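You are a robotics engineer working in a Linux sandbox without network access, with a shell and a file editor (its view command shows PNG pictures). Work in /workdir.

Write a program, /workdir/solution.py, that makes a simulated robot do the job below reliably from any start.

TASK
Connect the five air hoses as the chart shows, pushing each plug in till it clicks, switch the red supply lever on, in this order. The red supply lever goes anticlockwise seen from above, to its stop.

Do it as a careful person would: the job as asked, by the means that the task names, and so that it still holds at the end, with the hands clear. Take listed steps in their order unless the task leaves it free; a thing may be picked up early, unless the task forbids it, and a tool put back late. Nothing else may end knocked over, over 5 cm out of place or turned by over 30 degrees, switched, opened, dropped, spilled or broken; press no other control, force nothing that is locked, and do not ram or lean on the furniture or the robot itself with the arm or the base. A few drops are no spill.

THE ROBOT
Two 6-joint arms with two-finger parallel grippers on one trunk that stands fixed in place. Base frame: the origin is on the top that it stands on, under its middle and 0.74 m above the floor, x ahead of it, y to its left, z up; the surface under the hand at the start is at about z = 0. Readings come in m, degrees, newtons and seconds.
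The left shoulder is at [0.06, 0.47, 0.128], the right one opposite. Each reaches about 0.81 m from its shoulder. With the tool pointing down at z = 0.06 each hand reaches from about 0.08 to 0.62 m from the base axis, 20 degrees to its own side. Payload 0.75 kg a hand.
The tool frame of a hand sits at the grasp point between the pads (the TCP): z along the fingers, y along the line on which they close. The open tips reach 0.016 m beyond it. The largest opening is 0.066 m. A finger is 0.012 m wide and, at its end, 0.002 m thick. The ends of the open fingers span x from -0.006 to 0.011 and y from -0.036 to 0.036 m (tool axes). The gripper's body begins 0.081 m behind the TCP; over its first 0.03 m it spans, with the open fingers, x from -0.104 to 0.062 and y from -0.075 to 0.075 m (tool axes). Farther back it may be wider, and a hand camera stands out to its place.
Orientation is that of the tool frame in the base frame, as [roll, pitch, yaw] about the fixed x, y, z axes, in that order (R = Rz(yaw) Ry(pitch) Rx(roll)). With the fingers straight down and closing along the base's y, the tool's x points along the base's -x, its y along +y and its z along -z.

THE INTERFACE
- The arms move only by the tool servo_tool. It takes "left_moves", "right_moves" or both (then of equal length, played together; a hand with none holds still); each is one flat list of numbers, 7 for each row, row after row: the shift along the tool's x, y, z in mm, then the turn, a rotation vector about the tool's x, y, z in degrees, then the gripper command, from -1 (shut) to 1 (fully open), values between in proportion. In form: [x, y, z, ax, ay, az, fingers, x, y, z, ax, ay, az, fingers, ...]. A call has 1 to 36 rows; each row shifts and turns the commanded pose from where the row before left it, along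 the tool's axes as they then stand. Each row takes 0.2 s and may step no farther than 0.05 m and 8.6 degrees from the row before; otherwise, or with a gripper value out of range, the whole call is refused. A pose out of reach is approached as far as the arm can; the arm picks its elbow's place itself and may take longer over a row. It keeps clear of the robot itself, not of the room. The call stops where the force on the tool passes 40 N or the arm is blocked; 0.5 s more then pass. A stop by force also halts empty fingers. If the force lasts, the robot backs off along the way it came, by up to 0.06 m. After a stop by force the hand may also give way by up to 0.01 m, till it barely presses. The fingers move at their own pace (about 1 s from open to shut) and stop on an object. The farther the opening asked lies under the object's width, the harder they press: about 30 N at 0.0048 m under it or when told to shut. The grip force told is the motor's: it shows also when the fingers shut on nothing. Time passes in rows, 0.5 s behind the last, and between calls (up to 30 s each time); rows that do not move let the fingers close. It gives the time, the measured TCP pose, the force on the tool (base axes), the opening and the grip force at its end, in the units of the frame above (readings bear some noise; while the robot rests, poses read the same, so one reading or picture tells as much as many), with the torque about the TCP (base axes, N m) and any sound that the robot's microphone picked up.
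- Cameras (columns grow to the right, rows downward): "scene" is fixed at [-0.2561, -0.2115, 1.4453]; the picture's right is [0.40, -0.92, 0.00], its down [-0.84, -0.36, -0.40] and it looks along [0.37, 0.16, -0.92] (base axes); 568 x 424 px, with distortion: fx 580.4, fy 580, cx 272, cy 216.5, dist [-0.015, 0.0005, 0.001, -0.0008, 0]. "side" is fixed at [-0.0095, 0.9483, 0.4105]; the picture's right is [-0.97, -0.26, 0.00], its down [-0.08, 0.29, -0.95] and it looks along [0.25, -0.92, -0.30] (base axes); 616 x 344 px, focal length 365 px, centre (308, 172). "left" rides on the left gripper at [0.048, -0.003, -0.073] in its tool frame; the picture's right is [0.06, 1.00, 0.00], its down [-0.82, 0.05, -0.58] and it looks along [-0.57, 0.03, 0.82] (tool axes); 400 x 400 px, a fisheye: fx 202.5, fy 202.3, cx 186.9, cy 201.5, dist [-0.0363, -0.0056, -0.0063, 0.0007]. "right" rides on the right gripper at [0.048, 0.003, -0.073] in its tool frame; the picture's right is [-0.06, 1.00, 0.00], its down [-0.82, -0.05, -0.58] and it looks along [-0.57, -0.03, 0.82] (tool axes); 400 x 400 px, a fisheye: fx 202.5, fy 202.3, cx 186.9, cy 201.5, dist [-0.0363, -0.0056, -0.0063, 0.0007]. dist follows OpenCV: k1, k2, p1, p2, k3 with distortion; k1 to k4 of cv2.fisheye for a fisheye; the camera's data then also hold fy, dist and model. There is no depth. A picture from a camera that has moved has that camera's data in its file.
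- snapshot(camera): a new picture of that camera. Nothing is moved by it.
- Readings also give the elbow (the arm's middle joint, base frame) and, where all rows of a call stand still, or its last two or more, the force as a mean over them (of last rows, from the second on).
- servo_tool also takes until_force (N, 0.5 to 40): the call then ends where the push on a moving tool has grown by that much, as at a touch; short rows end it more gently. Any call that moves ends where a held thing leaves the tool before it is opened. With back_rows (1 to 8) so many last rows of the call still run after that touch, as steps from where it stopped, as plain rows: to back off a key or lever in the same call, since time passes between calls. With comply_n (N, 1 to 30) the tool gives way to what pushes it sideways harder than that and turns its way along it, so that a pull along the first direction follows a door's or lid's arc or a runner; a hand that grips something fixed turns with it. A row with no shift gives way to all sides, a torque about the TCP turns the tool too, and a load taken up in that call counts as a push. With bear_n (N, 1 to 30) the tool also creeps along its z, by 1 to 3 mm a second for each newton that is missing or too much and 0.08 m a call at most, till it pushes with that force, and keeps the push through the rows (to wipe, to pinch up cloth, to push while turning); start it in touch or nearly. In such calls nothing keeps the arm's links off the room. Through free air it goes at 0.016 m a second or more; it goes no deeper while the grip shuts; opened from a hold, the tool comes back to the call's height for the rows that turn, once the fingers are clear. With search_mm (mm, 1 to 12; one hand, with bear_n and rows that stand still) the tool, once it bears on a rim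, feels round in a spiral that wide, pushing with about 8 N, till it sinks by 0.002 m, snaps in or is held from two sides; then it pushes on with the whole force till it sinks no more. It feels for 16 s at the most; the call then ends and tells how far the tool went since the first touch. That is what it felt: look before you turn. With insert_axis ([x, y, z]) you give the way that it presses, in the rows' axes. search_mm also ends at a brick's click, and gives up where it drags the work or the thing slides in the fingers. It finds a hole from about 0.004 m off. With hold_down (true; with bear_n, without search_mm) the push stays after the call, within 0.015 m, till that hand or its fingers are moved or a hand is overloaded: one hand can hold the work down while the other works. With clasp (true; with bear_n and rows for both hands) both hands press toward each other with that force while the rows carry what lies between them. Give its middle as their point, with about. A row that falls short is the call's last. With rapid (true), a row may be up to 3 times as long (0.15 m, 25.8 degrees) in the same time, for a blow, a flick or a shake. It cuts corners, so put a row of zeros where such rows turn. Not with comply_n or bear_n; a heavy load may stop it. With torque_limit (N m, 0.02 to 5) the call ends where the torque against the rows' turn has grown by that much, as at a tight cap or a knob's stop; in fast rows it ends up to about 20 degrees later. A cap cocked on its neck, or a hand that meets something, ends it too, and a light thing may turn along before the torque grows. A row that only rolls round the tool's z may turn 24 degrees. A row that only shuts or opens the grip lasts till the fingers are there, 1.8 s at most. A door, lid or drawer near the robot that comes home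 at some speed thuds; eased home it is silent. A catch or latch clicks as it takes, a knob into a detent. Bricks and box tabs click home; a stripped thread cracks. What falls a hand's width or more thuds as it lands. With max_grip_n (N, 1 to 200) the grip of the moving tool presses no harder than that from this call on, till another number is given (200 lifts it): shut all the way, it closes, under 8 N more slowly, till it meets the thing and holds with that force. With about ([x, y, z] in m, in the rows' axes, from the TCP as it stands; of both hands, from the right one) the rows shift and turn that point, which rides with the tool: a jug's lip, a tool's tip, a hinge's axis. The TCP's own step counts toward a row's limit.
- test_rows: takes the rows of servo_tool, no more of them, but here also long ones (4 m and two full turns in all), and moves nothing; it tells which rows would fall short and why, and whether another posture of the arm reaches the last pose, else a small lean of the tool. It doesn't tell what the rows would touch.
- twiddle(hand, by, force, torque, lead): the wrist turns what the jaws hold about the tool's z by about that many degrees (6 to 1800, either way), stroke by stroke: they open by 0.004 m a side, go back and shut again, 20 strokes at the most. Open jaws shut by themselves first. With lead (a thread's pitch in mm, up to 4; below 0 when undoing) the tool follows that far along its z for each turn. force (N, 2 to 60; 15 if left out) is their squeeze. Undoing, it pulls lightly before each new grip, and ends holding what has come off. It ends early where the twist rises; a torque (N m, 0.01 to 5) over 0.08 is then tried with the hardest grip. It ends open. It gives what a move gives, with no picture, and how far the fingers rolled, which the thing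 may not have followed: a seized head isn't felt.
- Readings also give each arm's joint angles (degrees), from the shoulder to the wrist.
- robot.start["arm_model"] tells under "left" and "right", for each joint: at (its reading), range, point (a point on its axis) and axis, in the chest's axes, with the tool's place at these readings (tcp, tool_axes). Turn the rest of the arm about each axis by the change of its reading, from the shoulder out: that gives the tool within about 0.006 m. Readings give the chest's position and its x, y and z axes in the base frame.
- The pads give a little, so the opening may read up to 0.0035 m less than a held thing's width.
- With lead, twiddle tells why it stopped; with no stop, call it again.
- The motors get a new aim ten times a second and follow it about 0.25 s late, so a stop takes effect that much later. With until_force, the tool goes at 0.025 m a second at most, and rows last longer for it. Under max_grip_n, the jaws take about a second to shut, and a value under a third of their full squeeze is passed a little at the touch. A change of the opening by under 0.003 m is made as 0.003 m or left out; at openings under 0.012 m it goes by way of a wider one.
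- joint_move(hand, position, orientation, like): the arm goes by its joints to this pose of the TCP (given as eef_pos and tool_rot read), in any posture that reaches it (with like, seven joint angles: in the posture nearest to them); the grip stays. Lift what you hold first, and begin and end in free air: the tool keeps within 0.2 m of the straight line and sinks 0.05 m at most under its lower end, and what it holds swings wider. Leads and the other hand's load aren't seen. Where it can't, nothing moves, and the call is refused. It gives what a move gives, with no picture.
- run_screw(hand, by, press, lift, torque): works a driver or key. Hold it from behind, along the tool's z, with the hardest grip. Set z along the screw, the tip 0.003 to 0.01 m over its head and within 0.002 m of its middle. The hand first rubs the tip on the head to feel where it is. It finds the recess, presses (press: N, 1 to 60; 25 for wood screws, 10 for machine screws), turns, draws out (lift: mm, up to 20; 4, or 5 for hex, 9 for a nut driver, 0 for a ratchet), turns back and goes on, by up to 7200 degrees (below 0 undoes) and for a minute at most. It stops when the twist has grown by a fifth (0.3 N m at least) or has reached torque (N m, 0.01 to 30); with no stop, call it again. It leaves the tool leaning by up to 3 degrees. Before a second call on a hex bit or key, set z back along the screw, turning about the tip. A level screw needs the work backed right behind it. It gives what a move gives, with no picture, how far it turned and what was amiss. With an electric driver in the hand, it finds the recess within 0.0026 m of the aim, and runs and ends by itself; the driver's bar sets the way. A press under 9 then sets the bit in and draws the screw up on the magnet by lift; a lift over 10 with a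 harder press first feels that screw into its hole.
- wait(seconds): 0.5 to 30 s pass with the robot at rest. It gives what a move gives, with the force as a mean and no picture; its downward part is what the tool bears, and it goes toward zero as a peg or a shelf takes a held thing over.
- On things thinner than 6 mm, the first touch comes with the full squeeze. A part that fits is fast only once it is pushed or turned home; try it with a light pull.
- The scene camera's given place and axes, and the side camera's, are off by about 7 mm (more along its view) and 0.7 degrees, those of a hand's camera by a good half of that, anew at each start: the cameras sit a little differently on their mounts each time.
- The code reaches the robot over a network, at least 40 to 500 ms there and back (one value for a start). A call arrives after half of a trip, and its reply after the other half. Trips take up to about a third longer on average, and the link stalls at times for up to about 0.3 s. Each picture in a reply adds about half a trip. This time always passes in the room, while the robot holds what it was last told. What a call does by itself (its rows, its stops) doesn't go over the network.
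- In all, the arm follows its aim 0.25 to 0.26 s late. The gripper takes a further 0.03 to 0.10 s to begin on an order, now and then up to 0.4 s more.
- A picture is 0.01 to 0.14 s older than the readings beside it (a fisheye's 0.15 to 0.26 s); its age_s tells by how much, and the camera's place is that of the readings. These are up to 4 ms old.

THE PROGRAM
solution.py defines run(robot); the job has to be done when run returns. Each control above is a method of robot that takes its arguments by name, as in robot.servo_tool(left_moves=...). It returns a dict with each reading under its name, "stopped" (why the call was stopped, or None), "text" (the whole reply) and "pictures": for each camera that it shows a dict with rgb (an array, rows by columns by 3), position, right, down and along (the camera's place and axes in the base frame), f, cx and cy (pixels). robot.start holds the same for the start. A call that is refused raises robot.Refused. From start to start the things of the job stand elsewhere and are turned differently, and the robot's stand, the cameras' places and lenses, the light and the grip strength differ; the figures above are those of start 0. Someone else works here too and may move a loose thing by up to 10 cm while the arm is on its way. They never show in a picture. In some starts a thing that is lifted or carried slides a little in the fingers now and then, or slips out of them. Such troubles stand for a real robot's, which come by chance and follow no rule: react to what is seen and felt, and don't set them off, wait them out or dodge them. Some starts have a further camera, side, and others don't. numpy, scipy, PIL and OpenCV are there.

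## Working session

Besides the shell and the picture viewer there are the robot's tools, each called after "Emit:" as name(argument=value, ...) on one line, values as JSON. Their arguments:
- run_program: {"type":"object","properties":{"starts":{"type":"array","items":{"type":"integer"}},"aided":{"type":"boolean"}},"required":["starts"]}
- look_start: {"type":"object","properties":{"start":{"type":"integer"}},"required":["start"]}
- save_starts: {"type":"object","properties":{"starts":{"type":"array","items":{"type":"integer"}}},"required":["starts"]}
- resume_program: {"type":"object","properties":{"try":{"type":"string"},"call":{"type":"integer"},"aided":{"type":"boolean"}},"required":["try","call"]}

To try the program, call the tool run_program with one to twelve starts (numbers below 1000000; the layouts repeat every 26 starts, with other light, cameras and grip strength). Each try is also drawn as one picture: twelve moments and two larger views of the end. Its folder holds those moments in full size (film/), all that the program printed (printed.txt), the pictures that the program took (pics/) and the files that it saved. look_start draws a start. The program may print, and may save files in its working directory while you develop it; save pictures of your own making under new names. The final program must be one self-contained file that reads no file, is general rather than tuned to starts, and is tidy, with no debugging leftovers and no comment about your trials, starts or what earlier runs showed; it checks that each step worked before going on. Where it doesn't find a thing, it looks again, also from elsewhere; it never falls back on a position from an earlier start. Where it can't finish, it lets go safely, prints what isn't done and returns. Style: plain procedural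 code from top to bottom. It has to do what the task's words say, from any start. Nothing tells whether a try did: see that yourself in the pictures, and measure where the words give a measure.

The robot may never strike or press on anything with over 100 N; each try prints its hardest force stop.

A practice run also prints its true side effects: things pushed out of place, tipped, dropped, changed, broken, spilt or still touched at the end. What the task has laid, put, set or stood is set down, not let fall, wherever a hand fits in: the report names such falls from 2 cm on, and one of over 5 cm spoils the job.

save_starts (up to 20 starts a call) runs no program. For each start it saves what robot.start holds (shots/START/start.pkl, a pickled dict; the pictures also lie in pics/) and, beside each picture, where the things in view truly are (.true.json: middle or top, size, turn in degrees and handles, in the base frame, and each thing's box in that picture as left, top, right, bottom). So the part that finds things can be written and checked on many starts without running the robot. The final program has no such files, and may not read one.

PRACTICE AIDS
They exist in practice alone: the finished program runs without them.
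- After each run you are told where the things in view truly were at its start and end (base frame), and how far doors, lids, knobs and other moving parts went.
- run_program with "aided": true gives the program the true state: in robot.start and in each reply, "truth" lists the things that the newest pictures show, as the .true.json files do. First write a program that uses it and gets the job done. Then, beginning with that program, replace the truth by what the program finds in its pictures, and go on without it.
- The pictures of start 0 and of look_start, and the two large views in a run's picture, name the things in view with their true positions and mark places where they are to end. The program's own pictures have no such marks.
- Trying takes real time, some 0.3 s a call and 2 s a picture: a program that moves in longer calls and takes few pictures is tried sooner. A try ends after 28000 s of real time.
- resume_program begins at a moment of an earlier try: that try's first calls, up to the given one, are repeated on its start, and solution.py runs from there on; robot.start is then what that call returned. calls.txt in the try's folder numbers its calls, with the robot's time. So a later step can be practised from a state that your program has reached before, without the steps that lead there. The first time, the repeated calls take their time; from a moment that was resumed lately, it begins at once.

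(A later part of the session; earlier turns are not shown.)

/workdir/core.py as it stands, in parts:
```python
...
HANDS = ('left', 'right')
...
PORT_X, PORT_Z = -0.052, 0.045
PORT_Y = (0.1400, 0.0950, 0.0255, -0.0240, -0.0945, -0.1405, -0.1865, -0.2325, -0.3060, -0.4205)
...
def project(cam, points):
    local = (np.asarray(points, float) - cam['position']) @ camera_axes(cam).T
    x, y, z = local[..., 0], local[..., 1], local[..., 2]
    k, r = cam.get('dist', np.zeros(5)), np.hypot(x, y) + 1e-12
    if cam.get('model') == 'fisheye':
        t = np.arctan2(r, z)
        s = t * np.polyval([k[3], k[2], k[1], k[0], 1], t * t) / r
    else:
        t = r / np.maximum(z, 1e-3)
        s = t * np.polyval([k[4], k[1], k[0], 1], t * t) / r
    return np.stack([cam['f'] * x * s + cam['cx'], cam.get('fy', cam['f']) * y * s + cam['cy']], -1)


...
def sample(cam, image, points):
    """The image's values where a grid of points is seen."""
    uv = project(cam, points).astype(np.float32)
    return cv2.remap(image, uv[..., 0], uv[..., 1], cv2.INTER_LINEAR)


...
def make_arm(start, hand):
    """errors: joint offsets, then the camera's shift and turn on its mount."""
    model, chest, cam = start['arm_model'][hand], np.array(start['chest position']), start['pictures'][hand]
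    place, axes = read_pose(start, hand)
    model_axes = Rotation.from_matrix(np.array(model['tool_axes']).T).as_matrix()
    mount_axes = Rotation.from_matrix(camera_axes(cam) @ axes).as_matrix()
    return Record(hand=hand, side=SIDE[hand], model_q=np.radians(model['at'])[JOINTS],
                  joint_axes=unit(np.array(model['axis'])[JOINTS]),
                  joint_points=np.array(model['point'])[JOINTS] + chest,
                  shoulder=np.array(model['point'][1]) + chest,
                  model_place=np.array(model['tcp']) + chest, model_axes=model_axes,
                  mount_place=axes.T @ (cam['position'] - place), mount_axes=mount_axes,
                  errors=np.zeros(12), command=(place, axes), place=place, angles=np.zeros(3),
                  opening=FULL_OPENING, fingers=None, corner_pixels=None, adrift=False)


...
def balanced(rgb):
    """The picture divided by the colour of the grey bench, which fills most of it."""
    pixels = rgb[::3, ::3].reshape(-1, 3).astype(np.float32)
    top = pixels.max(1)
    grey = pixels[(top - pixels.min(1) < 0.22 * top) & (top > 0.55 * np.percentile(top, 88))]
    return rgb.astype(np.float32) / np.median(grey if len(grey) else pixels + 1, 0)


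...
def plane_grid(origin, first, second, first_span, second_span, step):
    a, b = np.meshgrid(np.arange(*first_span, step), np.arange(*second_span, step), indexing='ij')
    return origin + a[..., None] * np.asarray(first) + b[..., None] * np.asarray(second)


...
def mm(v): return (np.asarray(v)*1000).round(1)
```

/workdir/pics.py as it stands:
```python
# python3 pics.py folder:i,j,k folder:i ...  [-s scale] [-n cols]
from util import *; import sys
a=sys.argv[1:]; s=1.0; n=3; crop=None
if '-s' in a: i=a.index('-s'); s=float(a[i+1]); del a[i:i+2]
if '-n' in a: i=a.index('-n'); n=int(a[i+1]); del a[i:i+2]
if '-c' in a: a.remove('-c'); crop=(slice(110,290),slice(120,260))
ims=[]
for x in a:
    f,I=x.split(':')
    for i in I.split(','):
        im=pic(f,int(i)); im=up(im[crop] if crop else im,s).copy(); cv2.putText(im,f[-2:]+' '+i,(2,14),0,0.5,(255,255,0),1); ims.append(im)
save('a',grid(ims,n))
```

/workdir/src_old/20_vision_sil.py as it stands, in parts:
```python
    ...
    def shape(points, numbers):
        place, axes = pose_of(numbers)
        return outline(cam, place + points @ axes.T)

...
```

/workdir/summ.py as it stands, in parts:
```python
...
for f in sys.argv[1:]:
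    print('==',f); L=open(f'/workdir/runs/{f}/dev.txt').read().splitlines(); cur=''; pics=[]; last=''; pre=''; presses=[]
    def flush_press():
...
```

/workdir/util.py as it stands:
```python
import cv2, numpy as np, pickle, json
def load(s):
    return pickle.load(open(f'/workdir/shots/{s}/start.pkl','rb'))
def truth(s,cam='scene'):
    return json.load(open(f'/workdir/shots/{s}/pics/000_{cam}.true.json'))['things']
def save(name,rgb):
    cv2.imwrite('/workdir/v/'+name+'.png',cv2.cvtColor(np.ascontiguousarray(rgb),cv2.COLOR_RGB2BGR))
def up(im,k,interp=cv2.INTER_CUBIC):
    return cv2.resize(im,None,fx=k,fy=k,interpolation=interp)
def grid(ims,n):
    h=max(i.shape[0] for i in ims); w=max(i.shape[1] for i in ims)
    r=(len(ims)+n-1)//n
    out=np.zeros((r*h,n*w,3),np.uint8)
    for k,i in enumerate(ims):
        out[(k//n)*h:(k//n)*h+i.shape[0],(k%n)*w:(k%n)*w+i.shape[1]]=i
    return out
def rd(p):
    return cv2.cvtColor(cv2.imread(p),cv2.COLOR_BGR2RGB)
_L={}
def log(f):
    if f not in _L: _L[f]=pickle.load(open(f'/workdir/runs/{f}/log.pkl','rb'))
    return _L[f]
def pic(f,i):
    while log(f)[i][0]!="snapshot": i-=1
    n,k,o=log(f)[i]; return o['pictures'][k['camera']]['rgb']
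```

View /workdir/v/a.png

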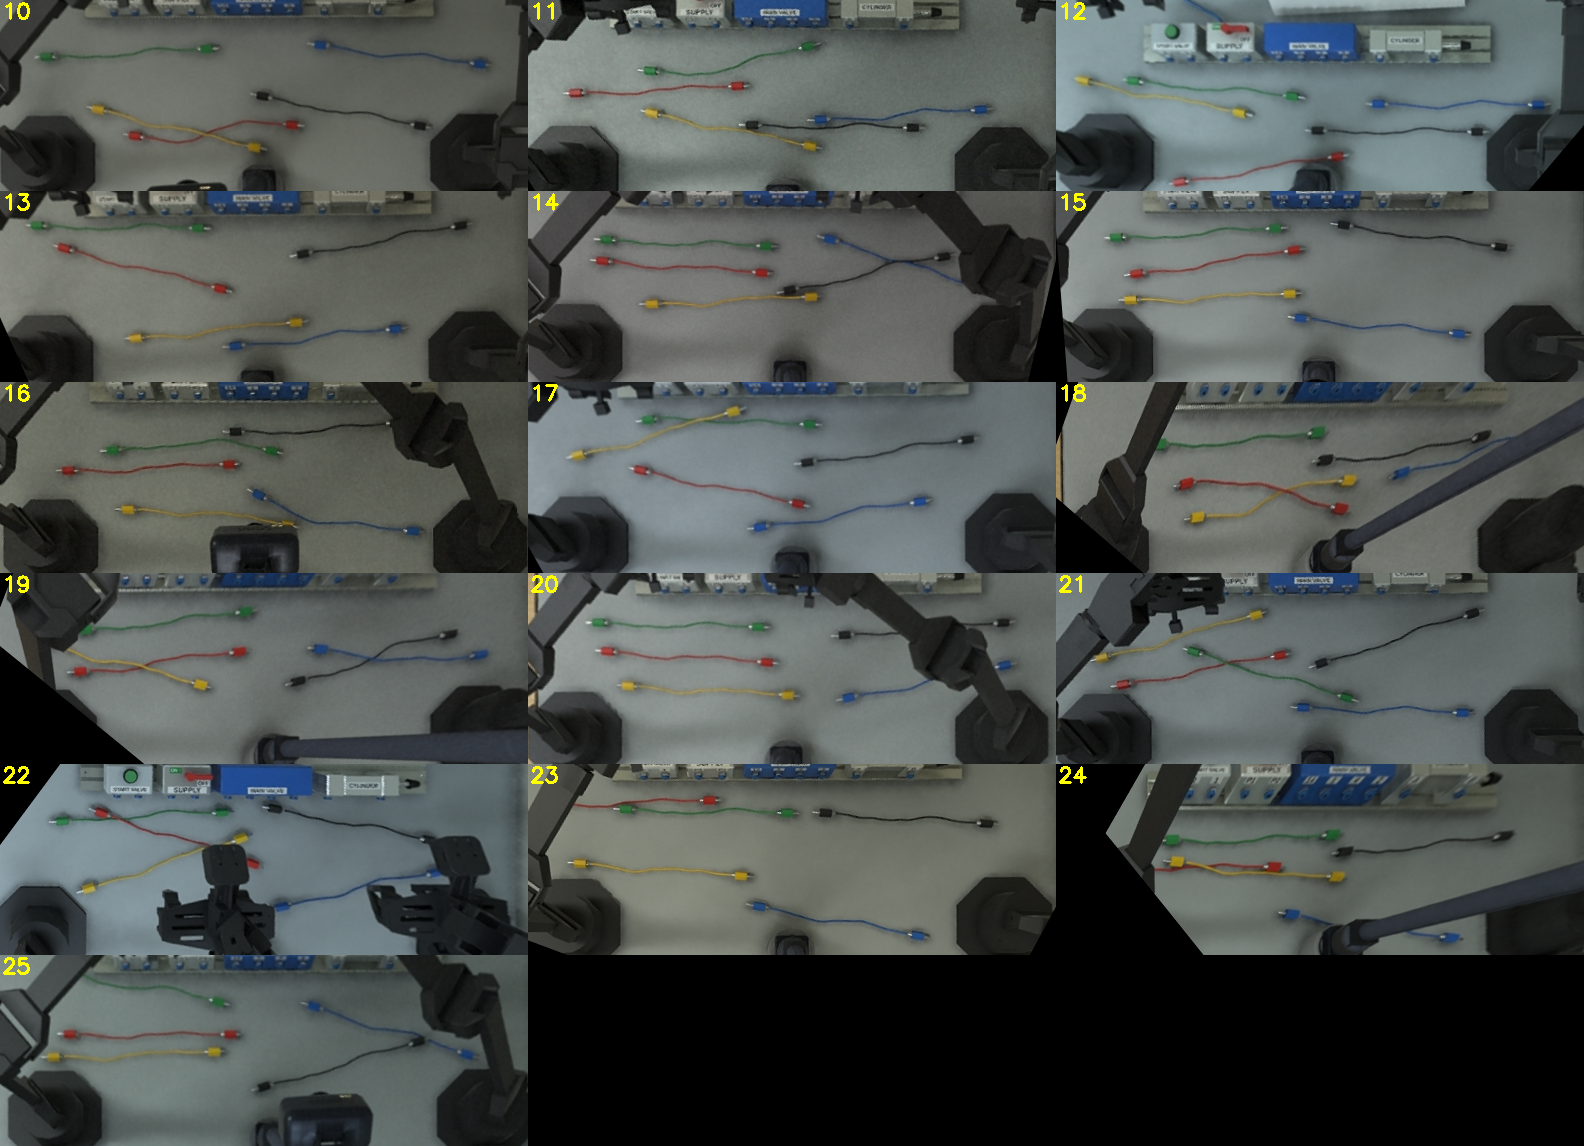

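```bash
cd /workdir && nproc && python3 summ.py 021_start8 021_start19 021_start0 | cut -c1-200; grep -n "look" runs/021_start12/dev.txt | cut -c1-40 | tr '\n' ' '
```

```text
2
== 021_start8

k5 #57 R red .21 -.05 75 . 10 .7 -6.5 -> .24 -.36 -96
#77 L blue .10 .04 90 12 10 2.3 1.1 -> P2 w14.7/14.7 h91(10) P(23,16!)
k4 #134 L blue .13 -.10 -105 . 10 2.1 1.7 -> M1 h148(10) P(18,16!)
k4 #176 L green .26 .28 80 . 10 .6 1.5 -> S1 h190(10) P(13,10) i1=7.3#214 again 17.0 P(23,16!).
k4 #244 L green .27 -.02 -57 . 10 8.0 18.0 -> P1 PINNED notseen#252 score 0.38 body 1.00 hose 0.00
k4 #270 L green .27 -.02 -76 . 10 5.0 15.0 -> P1 PINNED notseen#278 score 0.42 body 1.00 hose 0.00
k4 #296 L green .27 -.02 -83 . . 6.8 16.8 -> P1 PINNED notseen#303 score 0.45 body 1.00 hose 0.10
k4 #321 L green .26 -.02 -89 . 20 7.1 17.1 -> P1 PINNED notseen#328 score 0.39 body 1.00 hose 0.00
k4 #347 L green .26 -.02 -70 . 20 7.2 17.2 -> P1 PINNED notseen#354 score 0.40 body 1.00 hose 0.10
k4 #373 L green .26 -.02 -69 -12 . 8.1 18.1 -> P1 PINNED w16.5/16.5 h387(-2) P(23,17!)
k4 #414 R black .26 -.07 105 . 10 .3 .3 -> M2 h428(10) P(13,10) i7=7.2#445 again 17.0 P(23,16!).
#471 R black .27 -.34 -68 . 10 .5 .5 -> CB h485(10) P(18,16!)
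#509 L red .29 .21 55 . 10 2.6 1.2 -> M4 w14.9/14.9 h523(15) <b> <b> <b> P(28r,21) i6=None#544 i6=None#546 i6=9.9#548 again 0.0 i6=None#563 i6=None#565 i6=10.4#567 again 0.0 i6=None#582 i6=None#584 i6
#613 R red .14 -.16 -84 . 10 .9 -.2 -> CA h627(10) P(23,16!)
#653 L yellow .09 .27 -263 -12 10 1.0 -1.2 -> M14 w16.3/14.9 h668(11) P(23,15!)
#693 L yellow .20 -.08 90 . -15 2.3 -2.7 -> .22 .30 45 <F40> <short>
#715 L yellow .20 -.01 78 . 10 3.0 -1.3 -> .22 .30 45 <F43>
#736 L yellow .19 -.01 69 . 10 2.8 7.7 -> .22 .30 45 <F40>
#757 L yellow .18 -.01 -119 . 10 .0 5.9 -> 'TUG' .21 .03 -.08 .07 pinch1.1
(gone yellow #774) #782 L yellow .18 -.01 59 . 10 1.0 7.3 -> 'TUG' .22 .03 -.08 .07 pinch1.1
#797 L yellow .18 -.01 -134 . 10 3.2 8.8 -> 'TUG' .22 .02 -.1 .04 pinch1.0
#812 L yellow .18 -.01 48 . . 5.8 12.1 -> 'TUG' .23 .02 -.11 .1  pinch0.6
#828 L yellow .18 -.01 25 . 10 9.0 16.5 -> 'TUG' .23 .02 -.11 .1  pinch1.9
#844 L yellow .07 .08 10 . -15 1.0 6.7 -> .22 .30 45
#864 L yellow .19 .30 112 . 10 .1 -.9 -> S2 h878(11) P(23,15!) | lever now 91.5 | All five hoses are connected and the supply is on.
== 021_start19

#49 R blue .24 -.12 82 . 10 .3 -2.2 -> .17 .03 61
k7 #83 R black .17 -.07 107 . 10 .0 .0 -> M2 h97(10) P(13,10) i7=6.3#114 again 16.7 P(23,14!).
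#141 R black .24 -.34 -82 . 10 .4 .4 -> CB h155(10) P(18,17!)
#179 R red .24 .05 -85 . . 1.0 -.3 -> CA h193(0) P(18,17!)
#217 R red .18 .14 124 -12 20 4.2 1.2 -> M4 w16.0/16.0 h232(20) <b> P(23,17!)
#257 L yellow .28 .21 102 . 10 .1 1.2 -> S2 h271(10) P(23r,17!)
#297 L yellow .21 .04 -138 . 10 1.9 5.6 -> .13 .10 -91
#317 L yellow .12 .10 -129 . 10 1.2 5.2 -> M14 w14.8/14.8 h331(10) P(23,14!)
#356 L green .29 .38 94 . 10 .3 1.5 -> S1 h370(10) P(13,11) i1=5.9#387 again 16.7 P(23,16!).
#413 L green .32 .06 -13 -12 20 6.0 -.2 -> P1 w16.3/15.6 h428(23) P(23r,31) i2=7.8#462 again 16.7 P(23r,18!).
#489 R blue .2 -.31 -75 . 10 .6 1.3 -> M1 h503(10) P(18,16!)
#527 L blue .17 .15 56 . 10 1.1 1.1 -> P2 h541(10) P(23,16!).... i4=None#568 i4=None#570 i4=None#572 OUT..... | Not done: not connected: yellow hose to MAIN 14; t
== 021_start0

#49 L green .31 -.02 -89 . 10 .4 -.6 -> P1 h63(10) P(23,16!)
#88 L green .3 .37 13 . 10 1.2 1.2 -> S1 h102(10) P(13,10) i1=6.4#119 again 17.0 P(18,16!).
#148 R black .28 -.30 -92 . 10 .4 .5 -> CB h162(10) P(4,1) h178(10) P(23,15!)
#203 R black .25 .03 84 . 10 5.7 5.5 -> M2 h217(-1) h223(-1) P(4,1) h239(-14) h245(-16) P(4,1) h261(-16) P(4,1) h277(-16) P(4,0) h293(-16) FAIL
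#309 R black .13 -.04 93 . 10 .0 1.0 -> M2 h323(10) P(13,10) i7=5.9#354 again 17.0 P(23,16!).
#382 L red .26 .47 87 . 10 .4 .6 -> M4 h396(10) <b> P(23,16!)
#421 R red .33 .1 34 12 20 6.1 -.9 -> CA w15.6/15.2 h435(20) P(18,14!)
#459 L blue .30 .05 66 . 10 .7 4.3 -> .25 .03 83
#479 L yellow .08 .02 -103 -12 10 2.9 .8 -> .13 -.06 -94
#499 L yellow .15 .29 91 . 10 .0 -.5 -> S2 h513(10) P(18,15!)
#537 L yellow .14 .06 -113 . 10 .2 .2 -> M14 h551(10) P(18,15!)
#575 L blue .25 .02 84 . 10 .0 4.8 -> .21 .06 54
#596 R blue .22 -.27 -99 . 10 1.3 -.1 -> M1 h610(10) P(18,16!)
#634 L blue .33 .03 -117 12 10 8.0 16.6 -> 'TUG' .32 -.06 -.14 .05 PINNED <F40>
(gone blue #650) #660 R blue .35 .01 44 . 10 5.3 28.0 -> 'TUG' .32 -.07 -.14 .05 PINNED pinch3.0
#678 L blue .28 -.01 4 . 10 .7 -.9 -> P2 h692(11) P(23r,18!)....... i7=None#732 i7=None#734 i7=None#736 OUT..
k4 #752 R black .22 .00 46 . 10 .6 -.7 -> M2 h766(17) P(13,10) i7=7.0#783 again 17.0 P(23,15!).......... i9=1.3 | lever now 92.5 | All five hoses are connected and the supply is on.
28:  look 6 gre(0.20,0.06,-95) blu(0.19, 36:  look 3 bla(0.13,0.00,89) red(0.07,- 47:  look 6 bla(0.13,0.00,92) yel(0.15,0 79:  look 3 yel(0.15,0.09,-54) gre(0.18, 87:  look 3 yel(0.13,0.09,-65) blu(0.11, 97:  look 7 blu(0.10,0.09,84) blu(0.14,- 212:  look 3 blu(0.14,0.08,51) bla(0.11, 223:  look 6 gre(0.17,0.05,68) blu(0.15, 278:  look 12 blu(0.15,-0.25,-75) blu(0. 296:  look 12 blu(0.08,-0.24,-73) blu(0. 339:  look 12 blu(0.08,-0.25,-92) blu(0. 394:  look 12 blu(0.08,-0.22,-126) red(0 412:  look 12 blu(0.08,-0.22,-127) red(0 430:  look 12 blu(0.23,0.02,72) red(0.09 
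```

```bash
cd /workdir && cat > story.py <<'E'
# python3 story.py folder [first last] : top views (mosaic of the lookout pictures) at each look of a run
from core import *; from util import *
import sys,re
f=sys.argv[1]; L=open(f'runs/{f}/dev.txt').read().splitlines(); lg=log(f)
groups=[];cur=[]
for l in L:
    s=l.strip()
    if s.startswith('[pic'): cur.append(int(s.split()[1]))
    elif s.startswith('look'):
        groups.append(cur[-int(s.split()[1]):]); cur=[]
a,b=(int(sys.argv[2]),int(sys.argv[3])) if len(sys.argv)>3 else (0,99)
arms={h:make_arm(lg[0][2],h) for h in HANDS}
g=plane_grid([0.45,0.5,0.012],[-1,0,0],[0,-1,0],(0,0.47),(0,0.96),0.0019)
ims=[]
for grp in groups[a:b]:
    acc=np.zeros(g.shape,np.float32); w=np.zeros(g.shape[:2],np.float32)
    for i in grp:
        h=lg[i][1]['camera']; cam=lg[i][2]['pictures'][h]
        if h=='scene': continue
        uv=project(cam,g); im=balanced(cam['rgb'])
        free=np.ones((400,400),np.float32)
        cv2.fillPoly(free,[np.array([[0,215],[125,152],[135,165],[75,330],[100,399],[0,399]]),np.array([[399,215],[245,152],[238,165],[305,330],[280,399],[399,399]])],0)
        rr=np.hypot(*(np.mgrid[:400,:400]-np.array([200,190])[:,None,None])); free[rr>195]=0
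        ww=sample(cam,free,g)/np.linalg.norm(g-cam['position'],axis=2)**2
        better=ww>w; acc[better]=sample(cam,im,g)[better]; w=np.maximum(w,ww)
    out=np.clip(acc*140,0,255).astype(np.uint8); cv2.putText(out,'%d #%d'%(groups.index(grp),grp[0]),(2,16),0,0.6,(255,255,0),2); ims.append(out)
save('a',grid(ims,3))
E
python3 story.py 021_start8 0 15
```

```text
(no output)
```

View /workdir/v/a.png

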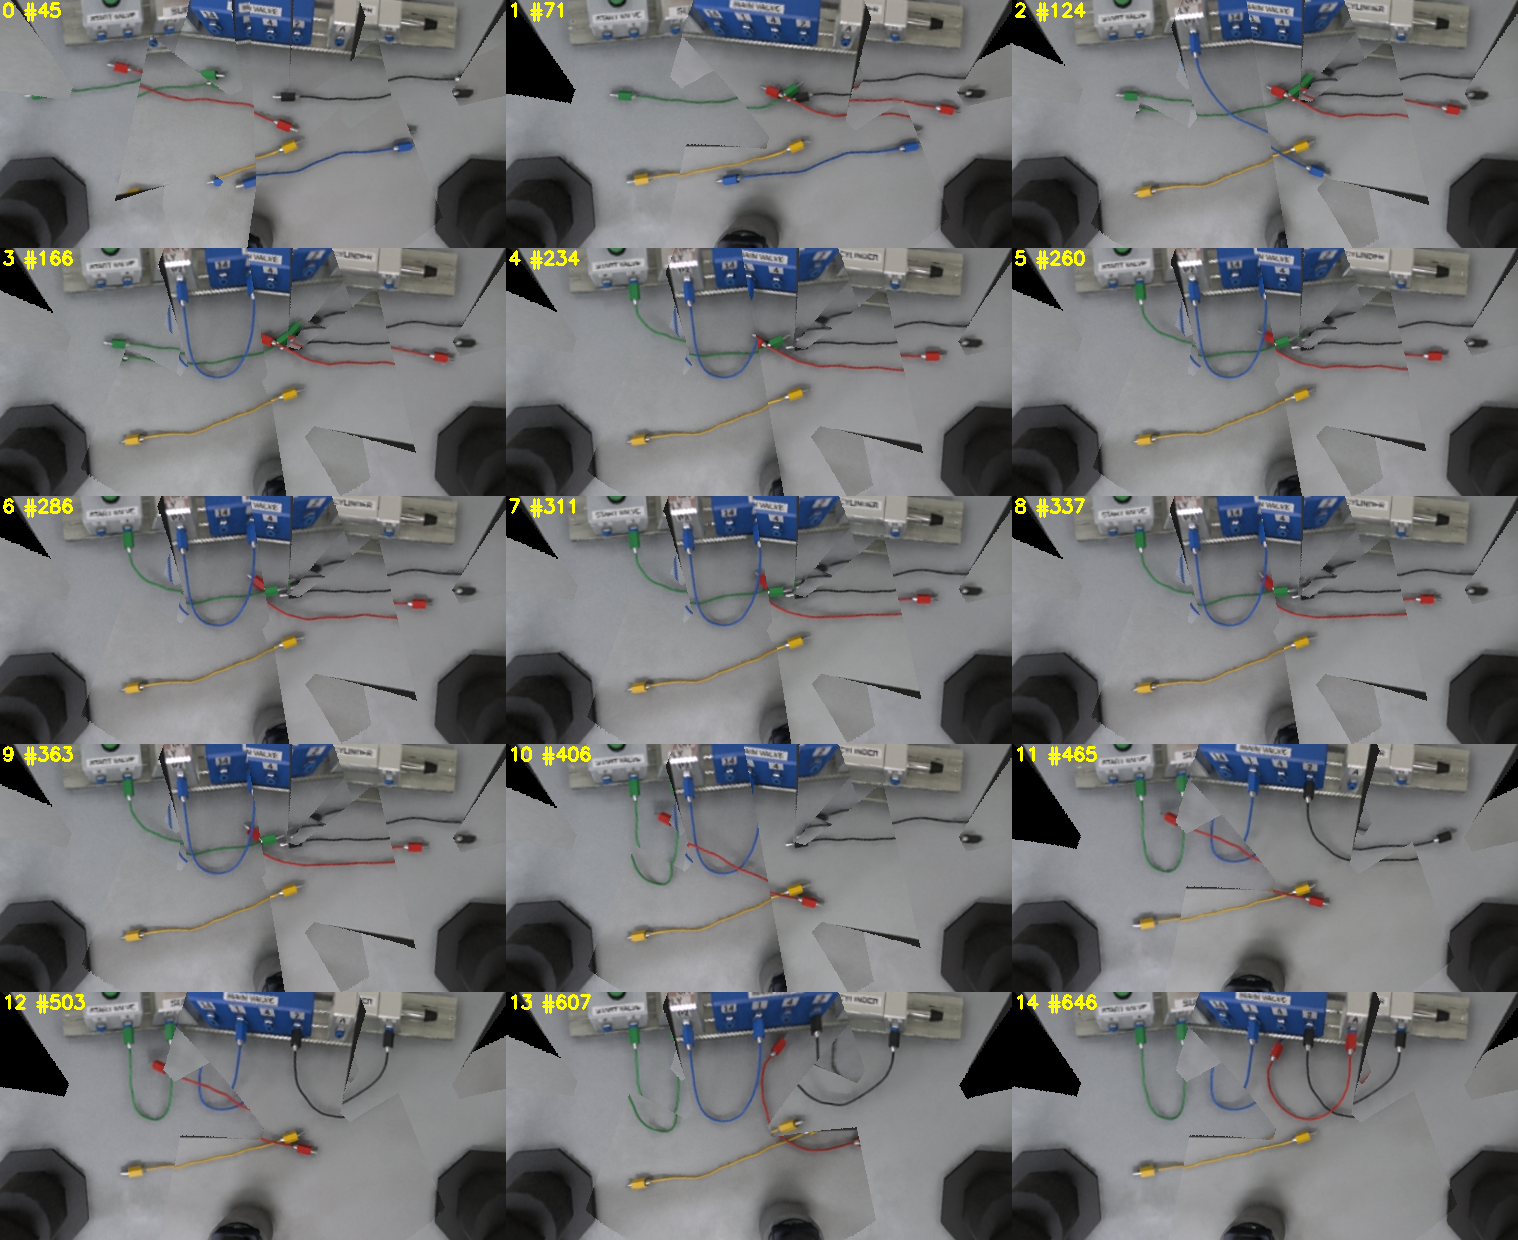

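```bash
cd /workdir && python3 summ.py 021_start9 | cut -c1-420; awk '/SUPPLY P2/ && /left|right/ {f=1} f{print; n++} n>62{exit}' runs/021_start9/dev.txt | cut -c1-130 | tail -45; python3 story.py 021_start12 0 9
```

```text
== 021_start9

#49 R black .21 -.40 -95 -12 10 1.7 -.5 -> CB w16.5/16.5 h63(10) P(23r,21!)
#89 R black .24 -.01 51 . 10 .4 .4 -> M2 h104(10) P(13,11) i7=6.0#121 again 17.0 P(18,15!).
#146 L red .14 .30 90 . 20 .8 -.4 -> M4 h160(20) P(4,-0) h176(18) <b> P(23,16!)
k7 #231 R red .15 -.17 -78 . 10 .6 .6 -> CA h245(10) P(23,17!)
k7 #300 L green .29 .47 94 . 10 .2 1.3 -> S1 h314(10) P(13,10) i1=6.3#338 again 17.0 P(23,16!).
#364 L green .33 .12 4 . 10 2.1 -.9 -> P1 h378(10) P(23r,19!)
k7 #420 R blue .15 -.33 -81 -12 20 2.1 -.6 -> .25 .03 8 w16.5/16.5 <short>
#440 L yellow .17 .37 -83 -12 -15 2.6 .5 -> .25 .36 74 w16.5/16.5
#460 L yellow .25 .36 71 . 10 .0 .0 -> S2 h474(10) P(23,16!)
#499 L yellow .17 .04 -113 . 10 .9 .9 -> M14 h513(11) P(23,14!)
#538 L blue .31 .02 -11 . 20 3.1 1.9 -> P2 h552(20) P(32r,20) i3=3.6#574 again 16.2 <b> P(32r,17) i3=2.8#595 again 15.4 <b> P(32r,14) i3=3.2#617 again 14.9 <b> P(32r,14) i3=3.1#639
#647 L blue .00 .16 -190 . 10 .0 .0 -> M1 h661(10) P(23,16!)... i3=3.0#700 again 14.6 <b> P(32r,14) i3=3.1#721 again 14.3 <b> P(32r,13) i3=2.9#743 again 13.5 <b> P(32r,15) i3=2.8#765...... | Not done: not connected: blue hose to SUPPLY P2; t
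   press 2.0 0 [ 2.1 -0.1  0. ] [ 4.  -3.4  6.6] [-5.4  5.9 -0.2] 17.0  
   press 4.0 2 [ 3.3  0.3 -0.4] [ 4.  -3.4  6.6] [-6.9  6.7  0.3] 17.0  
   press 5.0 4 [ 4.7  0.3 -0.2] [ 4.  -3.4  6.6] [-10.6   7.3   0. ] 17.0  
   press 6.0 8 [ 5.6  0.2 -0.4] [ 4.  -3.4  6.6] [-12.6   5.7   1. ] 17.0  
   press 8.0 13 [10.5 -0.  -0.1] [ 4.  -3.4  6.6] [-15.8   5.8  -2.1] 17.0  
   press 13.5 18 [12.1  0.1 -0.2] [ 4.  -3.4  6.6] [-19.    6.5   1.1] 17.0  
   press 15.1 23 [13.5  0.1 -0.2] [ 4.  -3.4  6.6] [-20.4   7.9   2.6] 17.0  
   press 15.6 23 [19.  -0.1 -0.5] [ 4.  -3.4  6.6] [-11.7  -0.9   5.5] 17.0  ROCK
   press 15.6 28 [19.1 -0.  -0.4] [ 4.  -3.4  6.6] [-12.6  -1.2   7. ] 17.0  
   press 15.6 32 [19.5 -0.1 -0.5] [ 4.  -3.4  6.6] [-11.   -3.2   6.5] 17.0  
   press 17.5 0 [18.9  0.  -0.2] [ 4.  -3.4  6.6] [-4.1  5.4  1.6] 17.0  
   [pic 574 left]
   inspect 3 3.6 score 0.39 filled 1.00 side -0.2
   press 0.0 0 [1.  1.2 1. ] [ 3.5 -4.   6.1] [-4.9  7.4 -0.1] 27.8  
   press 3.0 0 [ 2.8 -0.1  0.9] [ 3.6 -4.   5.7] [-4.8  4.9  0.5] 27.8  
   press 6.0 0 [ 6.8 -0.6  0.3] [ 3.2 -3.7  5.5] [-5.9  5.5 -0.2] 27.8  
   press 9.0 0 [ 8.4  0.9 -0.4] [ 3.5 -4.2  5.8] [-5.4  5.8  0.2] 27.8  
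   press 12.0 0 [12.5  0.4 -0.1] [ 3.3 -4.4  5.8] [-5.3  6.   0.2] 27.8  
   again 16.2
   press 14.0 8 [12.6 -0.5 -1.3] [ 3.3 -4.4  5.8] [-15.6   7.    1.2] 16.2  
   press 15.6 18 [13.4 -0.2 -0.7] [ 3.3 -4.4  5.8] [-21.7   9.7   4. ] 16.2  
   press 15.6 23 [13.7 -0.2 -0.5] [ 3.3 -4.4  5.8] [-16.7   3.6   6.2] 16.2  
   press 15.6 23 [16.9  0.1 -3.1] [ 3.3 -4.4  5.8] [-12.4  -3.3   3.9] 15.1  ROCK
   press 15.6 28 [16.9  0.1 -2.1] [ 3.3 -4.4  5.8] [-12.9  -1.8   2.8] 15.1  
   STOPPED left 873.5 stopped in row 4 (left hand): the arm was blocked; the commanded pose is now the measured one
   press 15.6 32 [16.5  0.1 -1.4] [ 3.3 -4.4  5.8] [-2.2  2.7  2.7] 15.1  
   press 14.5 0 [16.2 -0.  -0.9] [ 3.3 -4.4  5.8] [-2.2  2.8 -5.9] 15.1  
   [pic 595 left]
   inspect 3 2.8 score 0.39 filled 1.00 side 0.1
   press 0.8 0 [ 0.2 -1.  -0.2] [ 3.6 -3.9  5.9] [-4.   6.8  0.2] 28.1  
   press 3.8 0 [ 3.  -0.5  0.4] [ 4.  -3.6  5.8] [-4.8  5.6 -0.3] 28.1  
   press 6.8 0 [ 8.   0.1 -0.5] [ 3.4 -3.7  6. ] [-4.8  6.1  0.9] 28.1  
   press 9.8 0 [ 9.7 -0.6  0.2] [ 3.5 -3.4  5.9] [-5.4  6.1  0.8] 28.1  
   press 12.8 0 [12.9 -0.2 -0.1] [ 3.4 -3.3  5.9] [-5.9  5.9 -1. ] 28.1  
   again 15.4
   press 14.8 8 [12.9 -0.6 -0.2] [ 3.4 -3.3  5.9] [-15.6   7.6   1. ] 15.4  
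   press 15.6 18 [13.2 -0.4 -0.3] [ 3.4 -3.3  5.9] [-20.9   7.5   2.6] 15.4  
   press 15.6 23 [13.5 -0.3 -0.1] [ 3.4 -3.3  5.9] [-21.2   8.9   3.1] 15.4  
   press 15.6 23 [13.9  0.  -1. ] [ 3.4 -3.3  5.9] [-14.5   0.2   5.7] 15.1  ROCK
   press 15.6 28 [13.9  0.1 -0.6] [ 3.4 -3.3  5.9] [-13.5  -0.2   8.4] 15.1  
   STOPPED left 900.8 stopped in row 4 (left hand): the arm was blocked; the commanded pose is now the measured one
   press 15.6 32 [13.7  0.2 -0.4] [ 3.4 -3.3  5.9] [-2.1  3.   0.5] 15.1  
   press 11.7 0 [13.5  0.1 -0. ] [ 3.4 -3.3  5.9] [ 0.3 -0.4 -2.7] 15.1  
   [pic 617 left]
   inspect 3 3.2 score 0.39 filled 1.00 side 0.1
```

View /workdir/v/a.png

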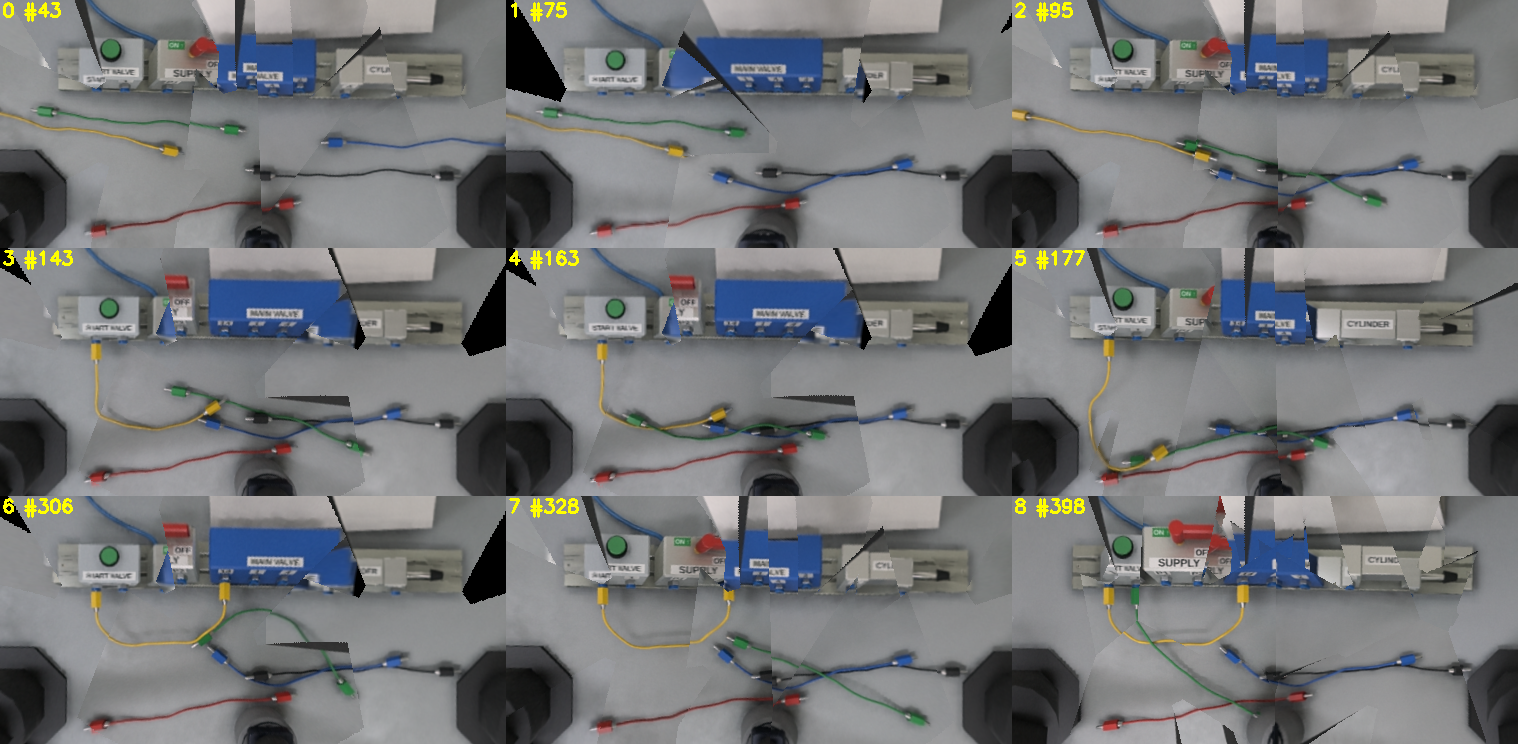

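```bash
cd /workdir && cat > t51.py <<'E'
from core import *; from util import *
import sys
f,colour,port=sys.argv[1],sys.argv[2],int(sys.argv[3])
lg=log(f); piv=None
for n,k,o in lg:
    for t in o.get('truth') or []:
        if 'lever' in t['name'] and piv is None: piv=np.array(t['pivot'])
seat=piv*[1,1,0]+[-0.057,PORT_Y[port],PORT_Z]; last=None
for i,(n,k,o) in enumerate(lg):
    c=[t for t in o.get('truth') or [] if t['name']==colour+' hose plug' and np.linalg.norm(t['centre']-seat)<0.035]
    h=o.get('heard')
    if c:
        t=c[0]; s=(tuple(mm(t['centre']-seat).round().tolist()),t.get('tilt'),t.get('turn'))
        if s!=last: print(i,s,end='; ')
        last=s
    if h and last: print('<%d %s>'%(i,h),end=' ')
print(); print(t)
E
python3 t51.py 021_start9 blue 3; python3 t51.py 021_start14 red 8 | head -1; python3 t51.py 021_start17 red 6 | head -1;  python3 t51.py 021_start19 yellow 4 | head -1; python3 t51.py 021_start0 black 7 | head -1; python3 pics.py 021_start9:552,574,595,765 021_start14:623,670 -n 3 -s 2.6 -c
```

```text
553 ((-31.0, -3.0, 0.0), 89, None); 554 ((-29.0, -2.0, 0.0), 89, None); 555 ((-26.0, -2.0, 0.0), 89, None); 556 ((-24.0, -1.0, 0.0), 89, None); 557 ((-22.0, -2.0, 0.0), 89, None); 558 ((-19.0, -1.0, 1.0), 89, None); 559 ((-16.0, -0.0, 1.0), 89, None); 560 ((-14.0, -2.0, 1.0), 89, None); 561 ((-12.0, -1.0, 0.0), 89, None); 562 ((-11.0, -1.0, 0.0), 89, None); 563 ((-10.0, -1.0, 0.0), 89, None); 564 ((-6.0, -1.0, 0.0), 90, None); 565 ((-4.0, -1.0, 0.0), 89, None); 566 ((-2.0, -1.0, 0.0), 89, None); 567 ((-2.0, -1.0, 0.0), 90, None); 569 ((-2.0, -1.0, 0.0), 91, None); 570 ((-3.0, -1.0, 0.0), 91, None); 571 ((-3.0, -1.0, 0.0), 90, None); 584 ((-3.0, -1.0, 0.0), 89, None); 587 ((-2.0, -1.0, 0.0), 89, None); 590 ((-3.0, -1.0, 0.0), 90, None); 591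 ((-3.0, -1.0, 0.0), 89, None); 609 ((-2.0, -1.0, 0.0), 89, None); 610 ((-2.0, -1.0, 0.0), 90, None); 611 ((-3.0, -1.0, 0.0), 91, None); 614 ((-3.0, -1.0, 0.0), 90, None); 632 ((-2.0, -1.0, 0.0), 89, None); 633 ((-2.0, -1.0, 0.0), 90, None); 634 ((-3.0, -1.0, 0.0), 90, None); 655 ((-3.0, -1.0, 0.0), 89, None); <689 snap> 713 ((-2.0, -1.0, 0.0), 89, None); 715 ((-2.0, -1.0, 0.0), 90, None); 716 ((-3.0, -1.0, 0.0), 90, None); 733 ((-3.0, -1.0, 0.0), 89, None); 735 ((-2.0, -1.0, 0.0), 89, None); 736 ((-2.0, -1.0, 0.0), 91, None); 738 ((-3.0, -1.0, 0.0), 91, None); 740 ((-3.0, -1.0, 0.0), 90, None); 754 ((-3.0, -1.0, 0.0), 89, None); 757 ((-2.0, -1.0, 0.0), 89, None); 758 ((-2.0, -1.0, 0.0), 90, None); 760 ((-3.0, -1.0, 0.0), 90, None); 762 ((-3.0, -1.0, 0.0), 89, None); 
{'name': 'blue hose plug', 'centre': [0.359, 0.144, 0.045], 'size': [0.016, 0.018, 0.042], 'yaw': 92.0, 'tilt': 89, 'foot_top_z': [0.034, 0.056]}
358 ((-32.0, -1.0, -1.0), 89, None); 359 ((-30.0, -1.0, 0.0), 89, None); 360 ((-26.0, -0.0, 1.0), 89, None); 361 ((-23.0, -1.0, 0.0), 89, None); 362 ((-22.0, -1.0, 0.0), 89, None); 363 ((-19.0, -0.0, 1.0), 89, None); 364 ((-16.0, -1.0, 0.0), 89, None); 365 ((-15.0, -0.0, 0.0), 89, None); 366 ((-14.0, -1.0, 0.0), 89, None); 367 ((-11.0, -2.0, 0.0), 89, None); 368 ((-7.0, -2.0, 0.0), 89, None); 369 ((-5.0, -2.0, 0.0), 89, None); 370 ((-4.0, -2.0, 1.0), 88, None); 371 ((0.0, -2.0, 0.0), 89, None); <371 snap> 408 ((0.0, -2.0, 0.0), 90, None); <409 snap> <447 snap> 483 ((0.0, -2.0, 0.0), 91, None); 484 ((0.0, -2.0, 0.0), 92, None); 487 ((-3.0, -0.0, 0.0), 88, None); 488 ((-4.0, -2.0, 0.0), 90, None); 509 ((-4.0, -2.0, 0.0), 91, None); <598 snap> 634 ((-3.0, -2.0, 0.0), 91, None); 635 ((0.0, -2.0, 0.0), 91, None); 637 ((0.0, -2.0, 0.0), 90, None); 656 ((0.0, -2.0, 0.0),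 91, None); 657 ((0.0, -2.0, 0.0), 92, None); 658 ((0.0, -2.0, 0.0), 91, None); 675 ((0.0, -2.0, 0.0), 92, None); 678 ((0.0, -2.0, 0.0), 89, None); 679 ((0.0, -2.0, 0.0), 90, None); 
260 ((-31.0, -2.0, -2.0), 90, None); 261 ((-28.0, -0.0, -2.0), 90, None); 262 ((-25.0, -2.0, -1.0), 90, None); 263 ((-23.0, -2.0, -1.0), 90, None); 264 ((-20.0, -2.0, -1.0), 90, None); 265 ((-18.0, -2.0, -1.0), 90, None); 266 ((-16.0, -2.0, -1.0), 90, None); 267 ((-15.0, -0.0, -2.0), 90, None); 276 ((-30.0, -2.0, 2.0), 92, None); 277 ((-28.0, -2.0, 1.0), 92, None); 278 ((-24.0, -0.0, 0.0), 92, None); 279 ((-22.0, -2.0, 0.0), 92, None); 280 ((-20.0, -2.0, -2.0), 92, None); 281 ((-18.0, -2.0, -2.0), 92, None); 282 ((-15.0, -2.0, -1.0), 92, None); 283 ((-14.0, -0.0, -1.0), 92, None); 290 ((-34.0, -2.0, 2.0), 94, None); 292 ((-30.0, -2.0, 0.0), 94, None); 293 ((-28.0, -4.0, -2.0), 93, None); 294 ((-24.0, -2.0, -2.0), 93, None); 295 ((-23.0, -2.0, -2.0), 93, None); 296 ((-20.0, -2.0, -2.0), 93, None); 297 ((-17.0, -2.0, -3.0), 93, None); 298 ((-16.0, -2.0, -3.0), 93, None); 299 ((-15.0, -0.0, -2.0), 93, None); 306 ((-33.0, -2.0, 2.0), 94, None); 308 ((-29.0, -2.0, -1.0), 93, None); 309 ((-28.0, -2.0, -2.0), 93, None); 310 ((-25.0, -2.0, -2.0), 93, None); 311 ((-22.0, -2.0, -3.0), 93, None); 312 ((-19.0, -2.0, -4.0), 93, None); 313 ((-18.0, -2.0, -4.0), 93, None); 315 ((-32.0, -4.0, -13.0), 92, None); 316 ((-27.0, -4.0, -8.0), 93, None); 317 ((-25.0, -2.0, -4.0), 93, None); 318 ((-23.0, -2.0, -3.0), 93, None); 319 ((-20.0, -2.0, -1.0), 93, None); 320 ((-17.0, -4.0, 0.0), 93, None); 322 ((-31.0, -4.0, -9.0), 92, None); 323 ((-28.0, -4.0, -5.0), 93, None); 324 ((-25.0, -2.0, -1.0), 93, None); 325 ((-23.0, -2.0, 1.0), 93, None); 326 ((-20.0, -2.0, 2.0), 93, None); 327 ((-17.0, -2.0, 2.0), 93, None);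 328 ((-15.0, -4.0, 1.0), 93, None); 329 ((-14.0, -2.0, -1.0), 93, None); 330 ((-12.0, -2.0, -1.0), 93, None); 331 ((-11.0, -2.0, -1.0), 93, None); 332 ((-10.0, -2.0, -1.0), 93, None); 333 ((-7.0, -2.0, -1.0), 94, None); 334 ((-7.0, -2.0, -1.0), 93, None); 336 ((-2.0, -2.0, -1.0), 92, None); <336 snap> 337 ((-2.0, -2.0, 0.0), 91, None); <391 snap> <438 snap> <478 snap> <517 snap> <576 snap> <615 snap> 
332 ((-29.0, -2.0, -2.0), 91, None); 333 ((-28.0, -2.0, -2.0), 91, None); 334 ((-24.0, -0.0, -2.0), 91, None); 335 ((-22.0, -0.0, -1.0), 91, None); 336 ((-19.0, 0.0, -1.0), 91, None); 337 ((-18.0, 0.0, -1.0), 91, None); 338 ((-15.0, 0.0, 0.0), 91, None); 339 ((-13.0, -0.0, 0.0), 91, None); 340 ((-13.0, -0.0, 0.0), 90, None); 341 ((-11.0, -0.0, 0.0), 91, None); 342 ((-7.0, -0.0, 0.0), 91, None); 343 ((-5.0, -0.0, 0.0), 91, None); 344 ((-4.0, -0.0, 0.0), 91, None); 345 ((0.0, -0.0, 0.0), 91, None); <345 snap> <400 snap> 416 ((0.0, -0.0, -1.0), 92, None); 417 ((0.0, -0.0, -1.0), 93, None); 419 ((0.0, -0.0, -1.0), 92, None); 420 ((0.0, -0.0, 1.0), 88, None); <422 pop> <476 snap> <516 snap> <555 snap> 
222 ((-34.0, -2.0, -2.0), 90, None); 224 ((-32.0, -2.0, -1.0), 90, None); 225 ((-28.0, -2.0, 0.0), 90, None); 226 ((-27.0, -2.0, 0.0), 90, None); 227 ((-24.0, -2.0, -1.0), 90, None); 228 ((-20.0, -2.0, 0.0), 90, None); 229 ((-19.0, -2.0, -1.0), 90, None); 230 ((-16.0, -2.0, 0.0), 90, None); 231 ((-14.0, -2.0, -1.0), 90, None); 244 ((-34.0, -2.0, -1.0), 88, None); 246 ((-30.0, -4.0, -2.0), 86, None); 247 ((-29.0, -4.0, -2.0), 86, None); 248 ((-26.0, -4.0, -2.0), 86, None); 249 ((-24.0, -4.0, -1.0), 86, None); 250 ((-22.0, -2.0, -2.0), 86, None); 251 ((-19.0, -4.0, -1.0), 86, None); 252 ((-16.0, -4.0, -1.0), 86, None); 253 ((-16.0, -2.0, -1.0), 86, None); 254 ((-15.0, -2.0, -1.0),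 86, None); 255 ((-15.0, -2.0, 0.0), 86, None); 262 ((-31.0, -2.0, -1.0), 88, None); 263 ((-29.0, -4.0, -1.0), 88, None); 264 ((-26.0, -2.0, -1.0), 88, None); 265 ((-23.0, -4.0, -2.0), 88, None); 266 ((-20.0, -4.0, -1.0), 88, None); 267 ((-19.0, -4.0, -1.0), 88, None); 268 ((-16.0, -4.0, -2.0), 88, None); 269 ((-15.0, -2.0, -1.0), 88, None); 271 ((-14.0, -2.0, -1.0), 88, None); 278 ((-31.0, -4.0, -2.0), 89, None); 279 ((-29.0, -2.0, -2.0), 89, None); 280 ((-26.0, -4.0, -2.0), 89, None); 281 ((-23.0, -4.0, -3.0), 89, None); 282 ((-21.0, -2.0, -3.0), 89, None); 283 ((-18.0, -4.0, -2.0), 89, None); 284 ((-17.0, -4.0, -2.0), 89, None); 285 ((-15.0, -2.0, -2.0), 89, None); 286 ((-15.0, -2.0, -1.0), 89, None); 322 ((-34.0, -2.0, -1.0), 90, None); 324 ((-31.0, -2.0, 0.0), 90, None); 325 ((-29.0, -2.0, 0.0), 90, None); 326 ((-26.0, -4.0, 1.0), 90, None); 327 ((-24.0, -2.0, 1.0), 90, None); 328 ((-22.0, -2.0, 0.0), 90, None); 329 ((-18.0, -2.0, -1.0), 89, None); 332 ((-30.0, -4.0, -3.0), 89, None); 333 ((-27.0, -2.0, 1.0), 89, None); 334 ((-23.0, -2.0, 3.0), 89, None); 335 ((-21.0, -2.0, 5.0), 89, None); 336 ((-19.0, -2.0, 4.0), 89, None); 338 ((-34.0, -2.0, -6.0), 89, None); 339 ((-30.0, -4.0, -3.0), 89, None); 340 ((-26.0, -2.0, 1.0), 89, None); 341 ((-24.0, -2.0, 3.0), 89, None); 342 ((-22.0, -2.0, 4.0), 89, None); 343 ((-19.0, -2.0, 3.0), 89, None); 344 ((-17.0, -4.0, 2.0), 89, None); 345 ((-14.0, -2.0, 1.0), 89, None); 346 ((-12.0, -2.0, 0.0), 89, None); 347 ((-11.0, -2.0, 0.0), 89, None); 348 ((-7.0, -2.0, 0.0), 89, None); 349 ((-6.0, -2.0, 0.0), 89, None); 351 ((-6.0, -2.0, 0.0), 91, None); 366 ((-4.0, -2.0, 0.0), 91, None); 367 ((0.0, -2.0, 0.0), 91, None); <367 snap> <410 snap> <448 snap> <526 snap> <564 snap> <623 snap> 637 ((0.0, -2.0, -1.0), 96, None); 638 ((-1.0, -4.0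, -2.0), 98, None); 640 ((-1.0, -4.0, -1.0), 94, None); 641 ((-1.0, -2.0, 0.0), 91, None); 667 ((-1.0, -2.0, 0.0), 90, None); <668 pop> <707 snap> 767 ((-32.0, -2.0, 2.0), 86, None); 768 ((-30.0, -4.0, 2.0), 86, None); 769 ((-28.0, -2.0, 1.0), 86, None); 770 ((-24.0, -2.0, 1.0), 86, None); 771 ((-22.0, -2.0, 2.0), 86, None); 772 ((-19.0, -2.0, 2.0), 86, None); 773 ((-17.0, -4.0, 1.0), 86, None); 774 ((-15.0, -2.0, 2.0), 86, None); 775 ((-12.0, -2.0, 2.0), 86, None); 777 ((-11.0, -2.0, 2.0), 86, None); 778 ((-7.0, -2.0, 1.0), 86, None); 780 ((-7.0, -2.0, 0.0), 91, None); 794 ((-6.0, -2.0, 0.0), 91, None); 795 ((-4.0, -2.0, 0.0), 91, None); 796 ((0.0, -2.0, 0.0), 91, None); <796 snap> 
```

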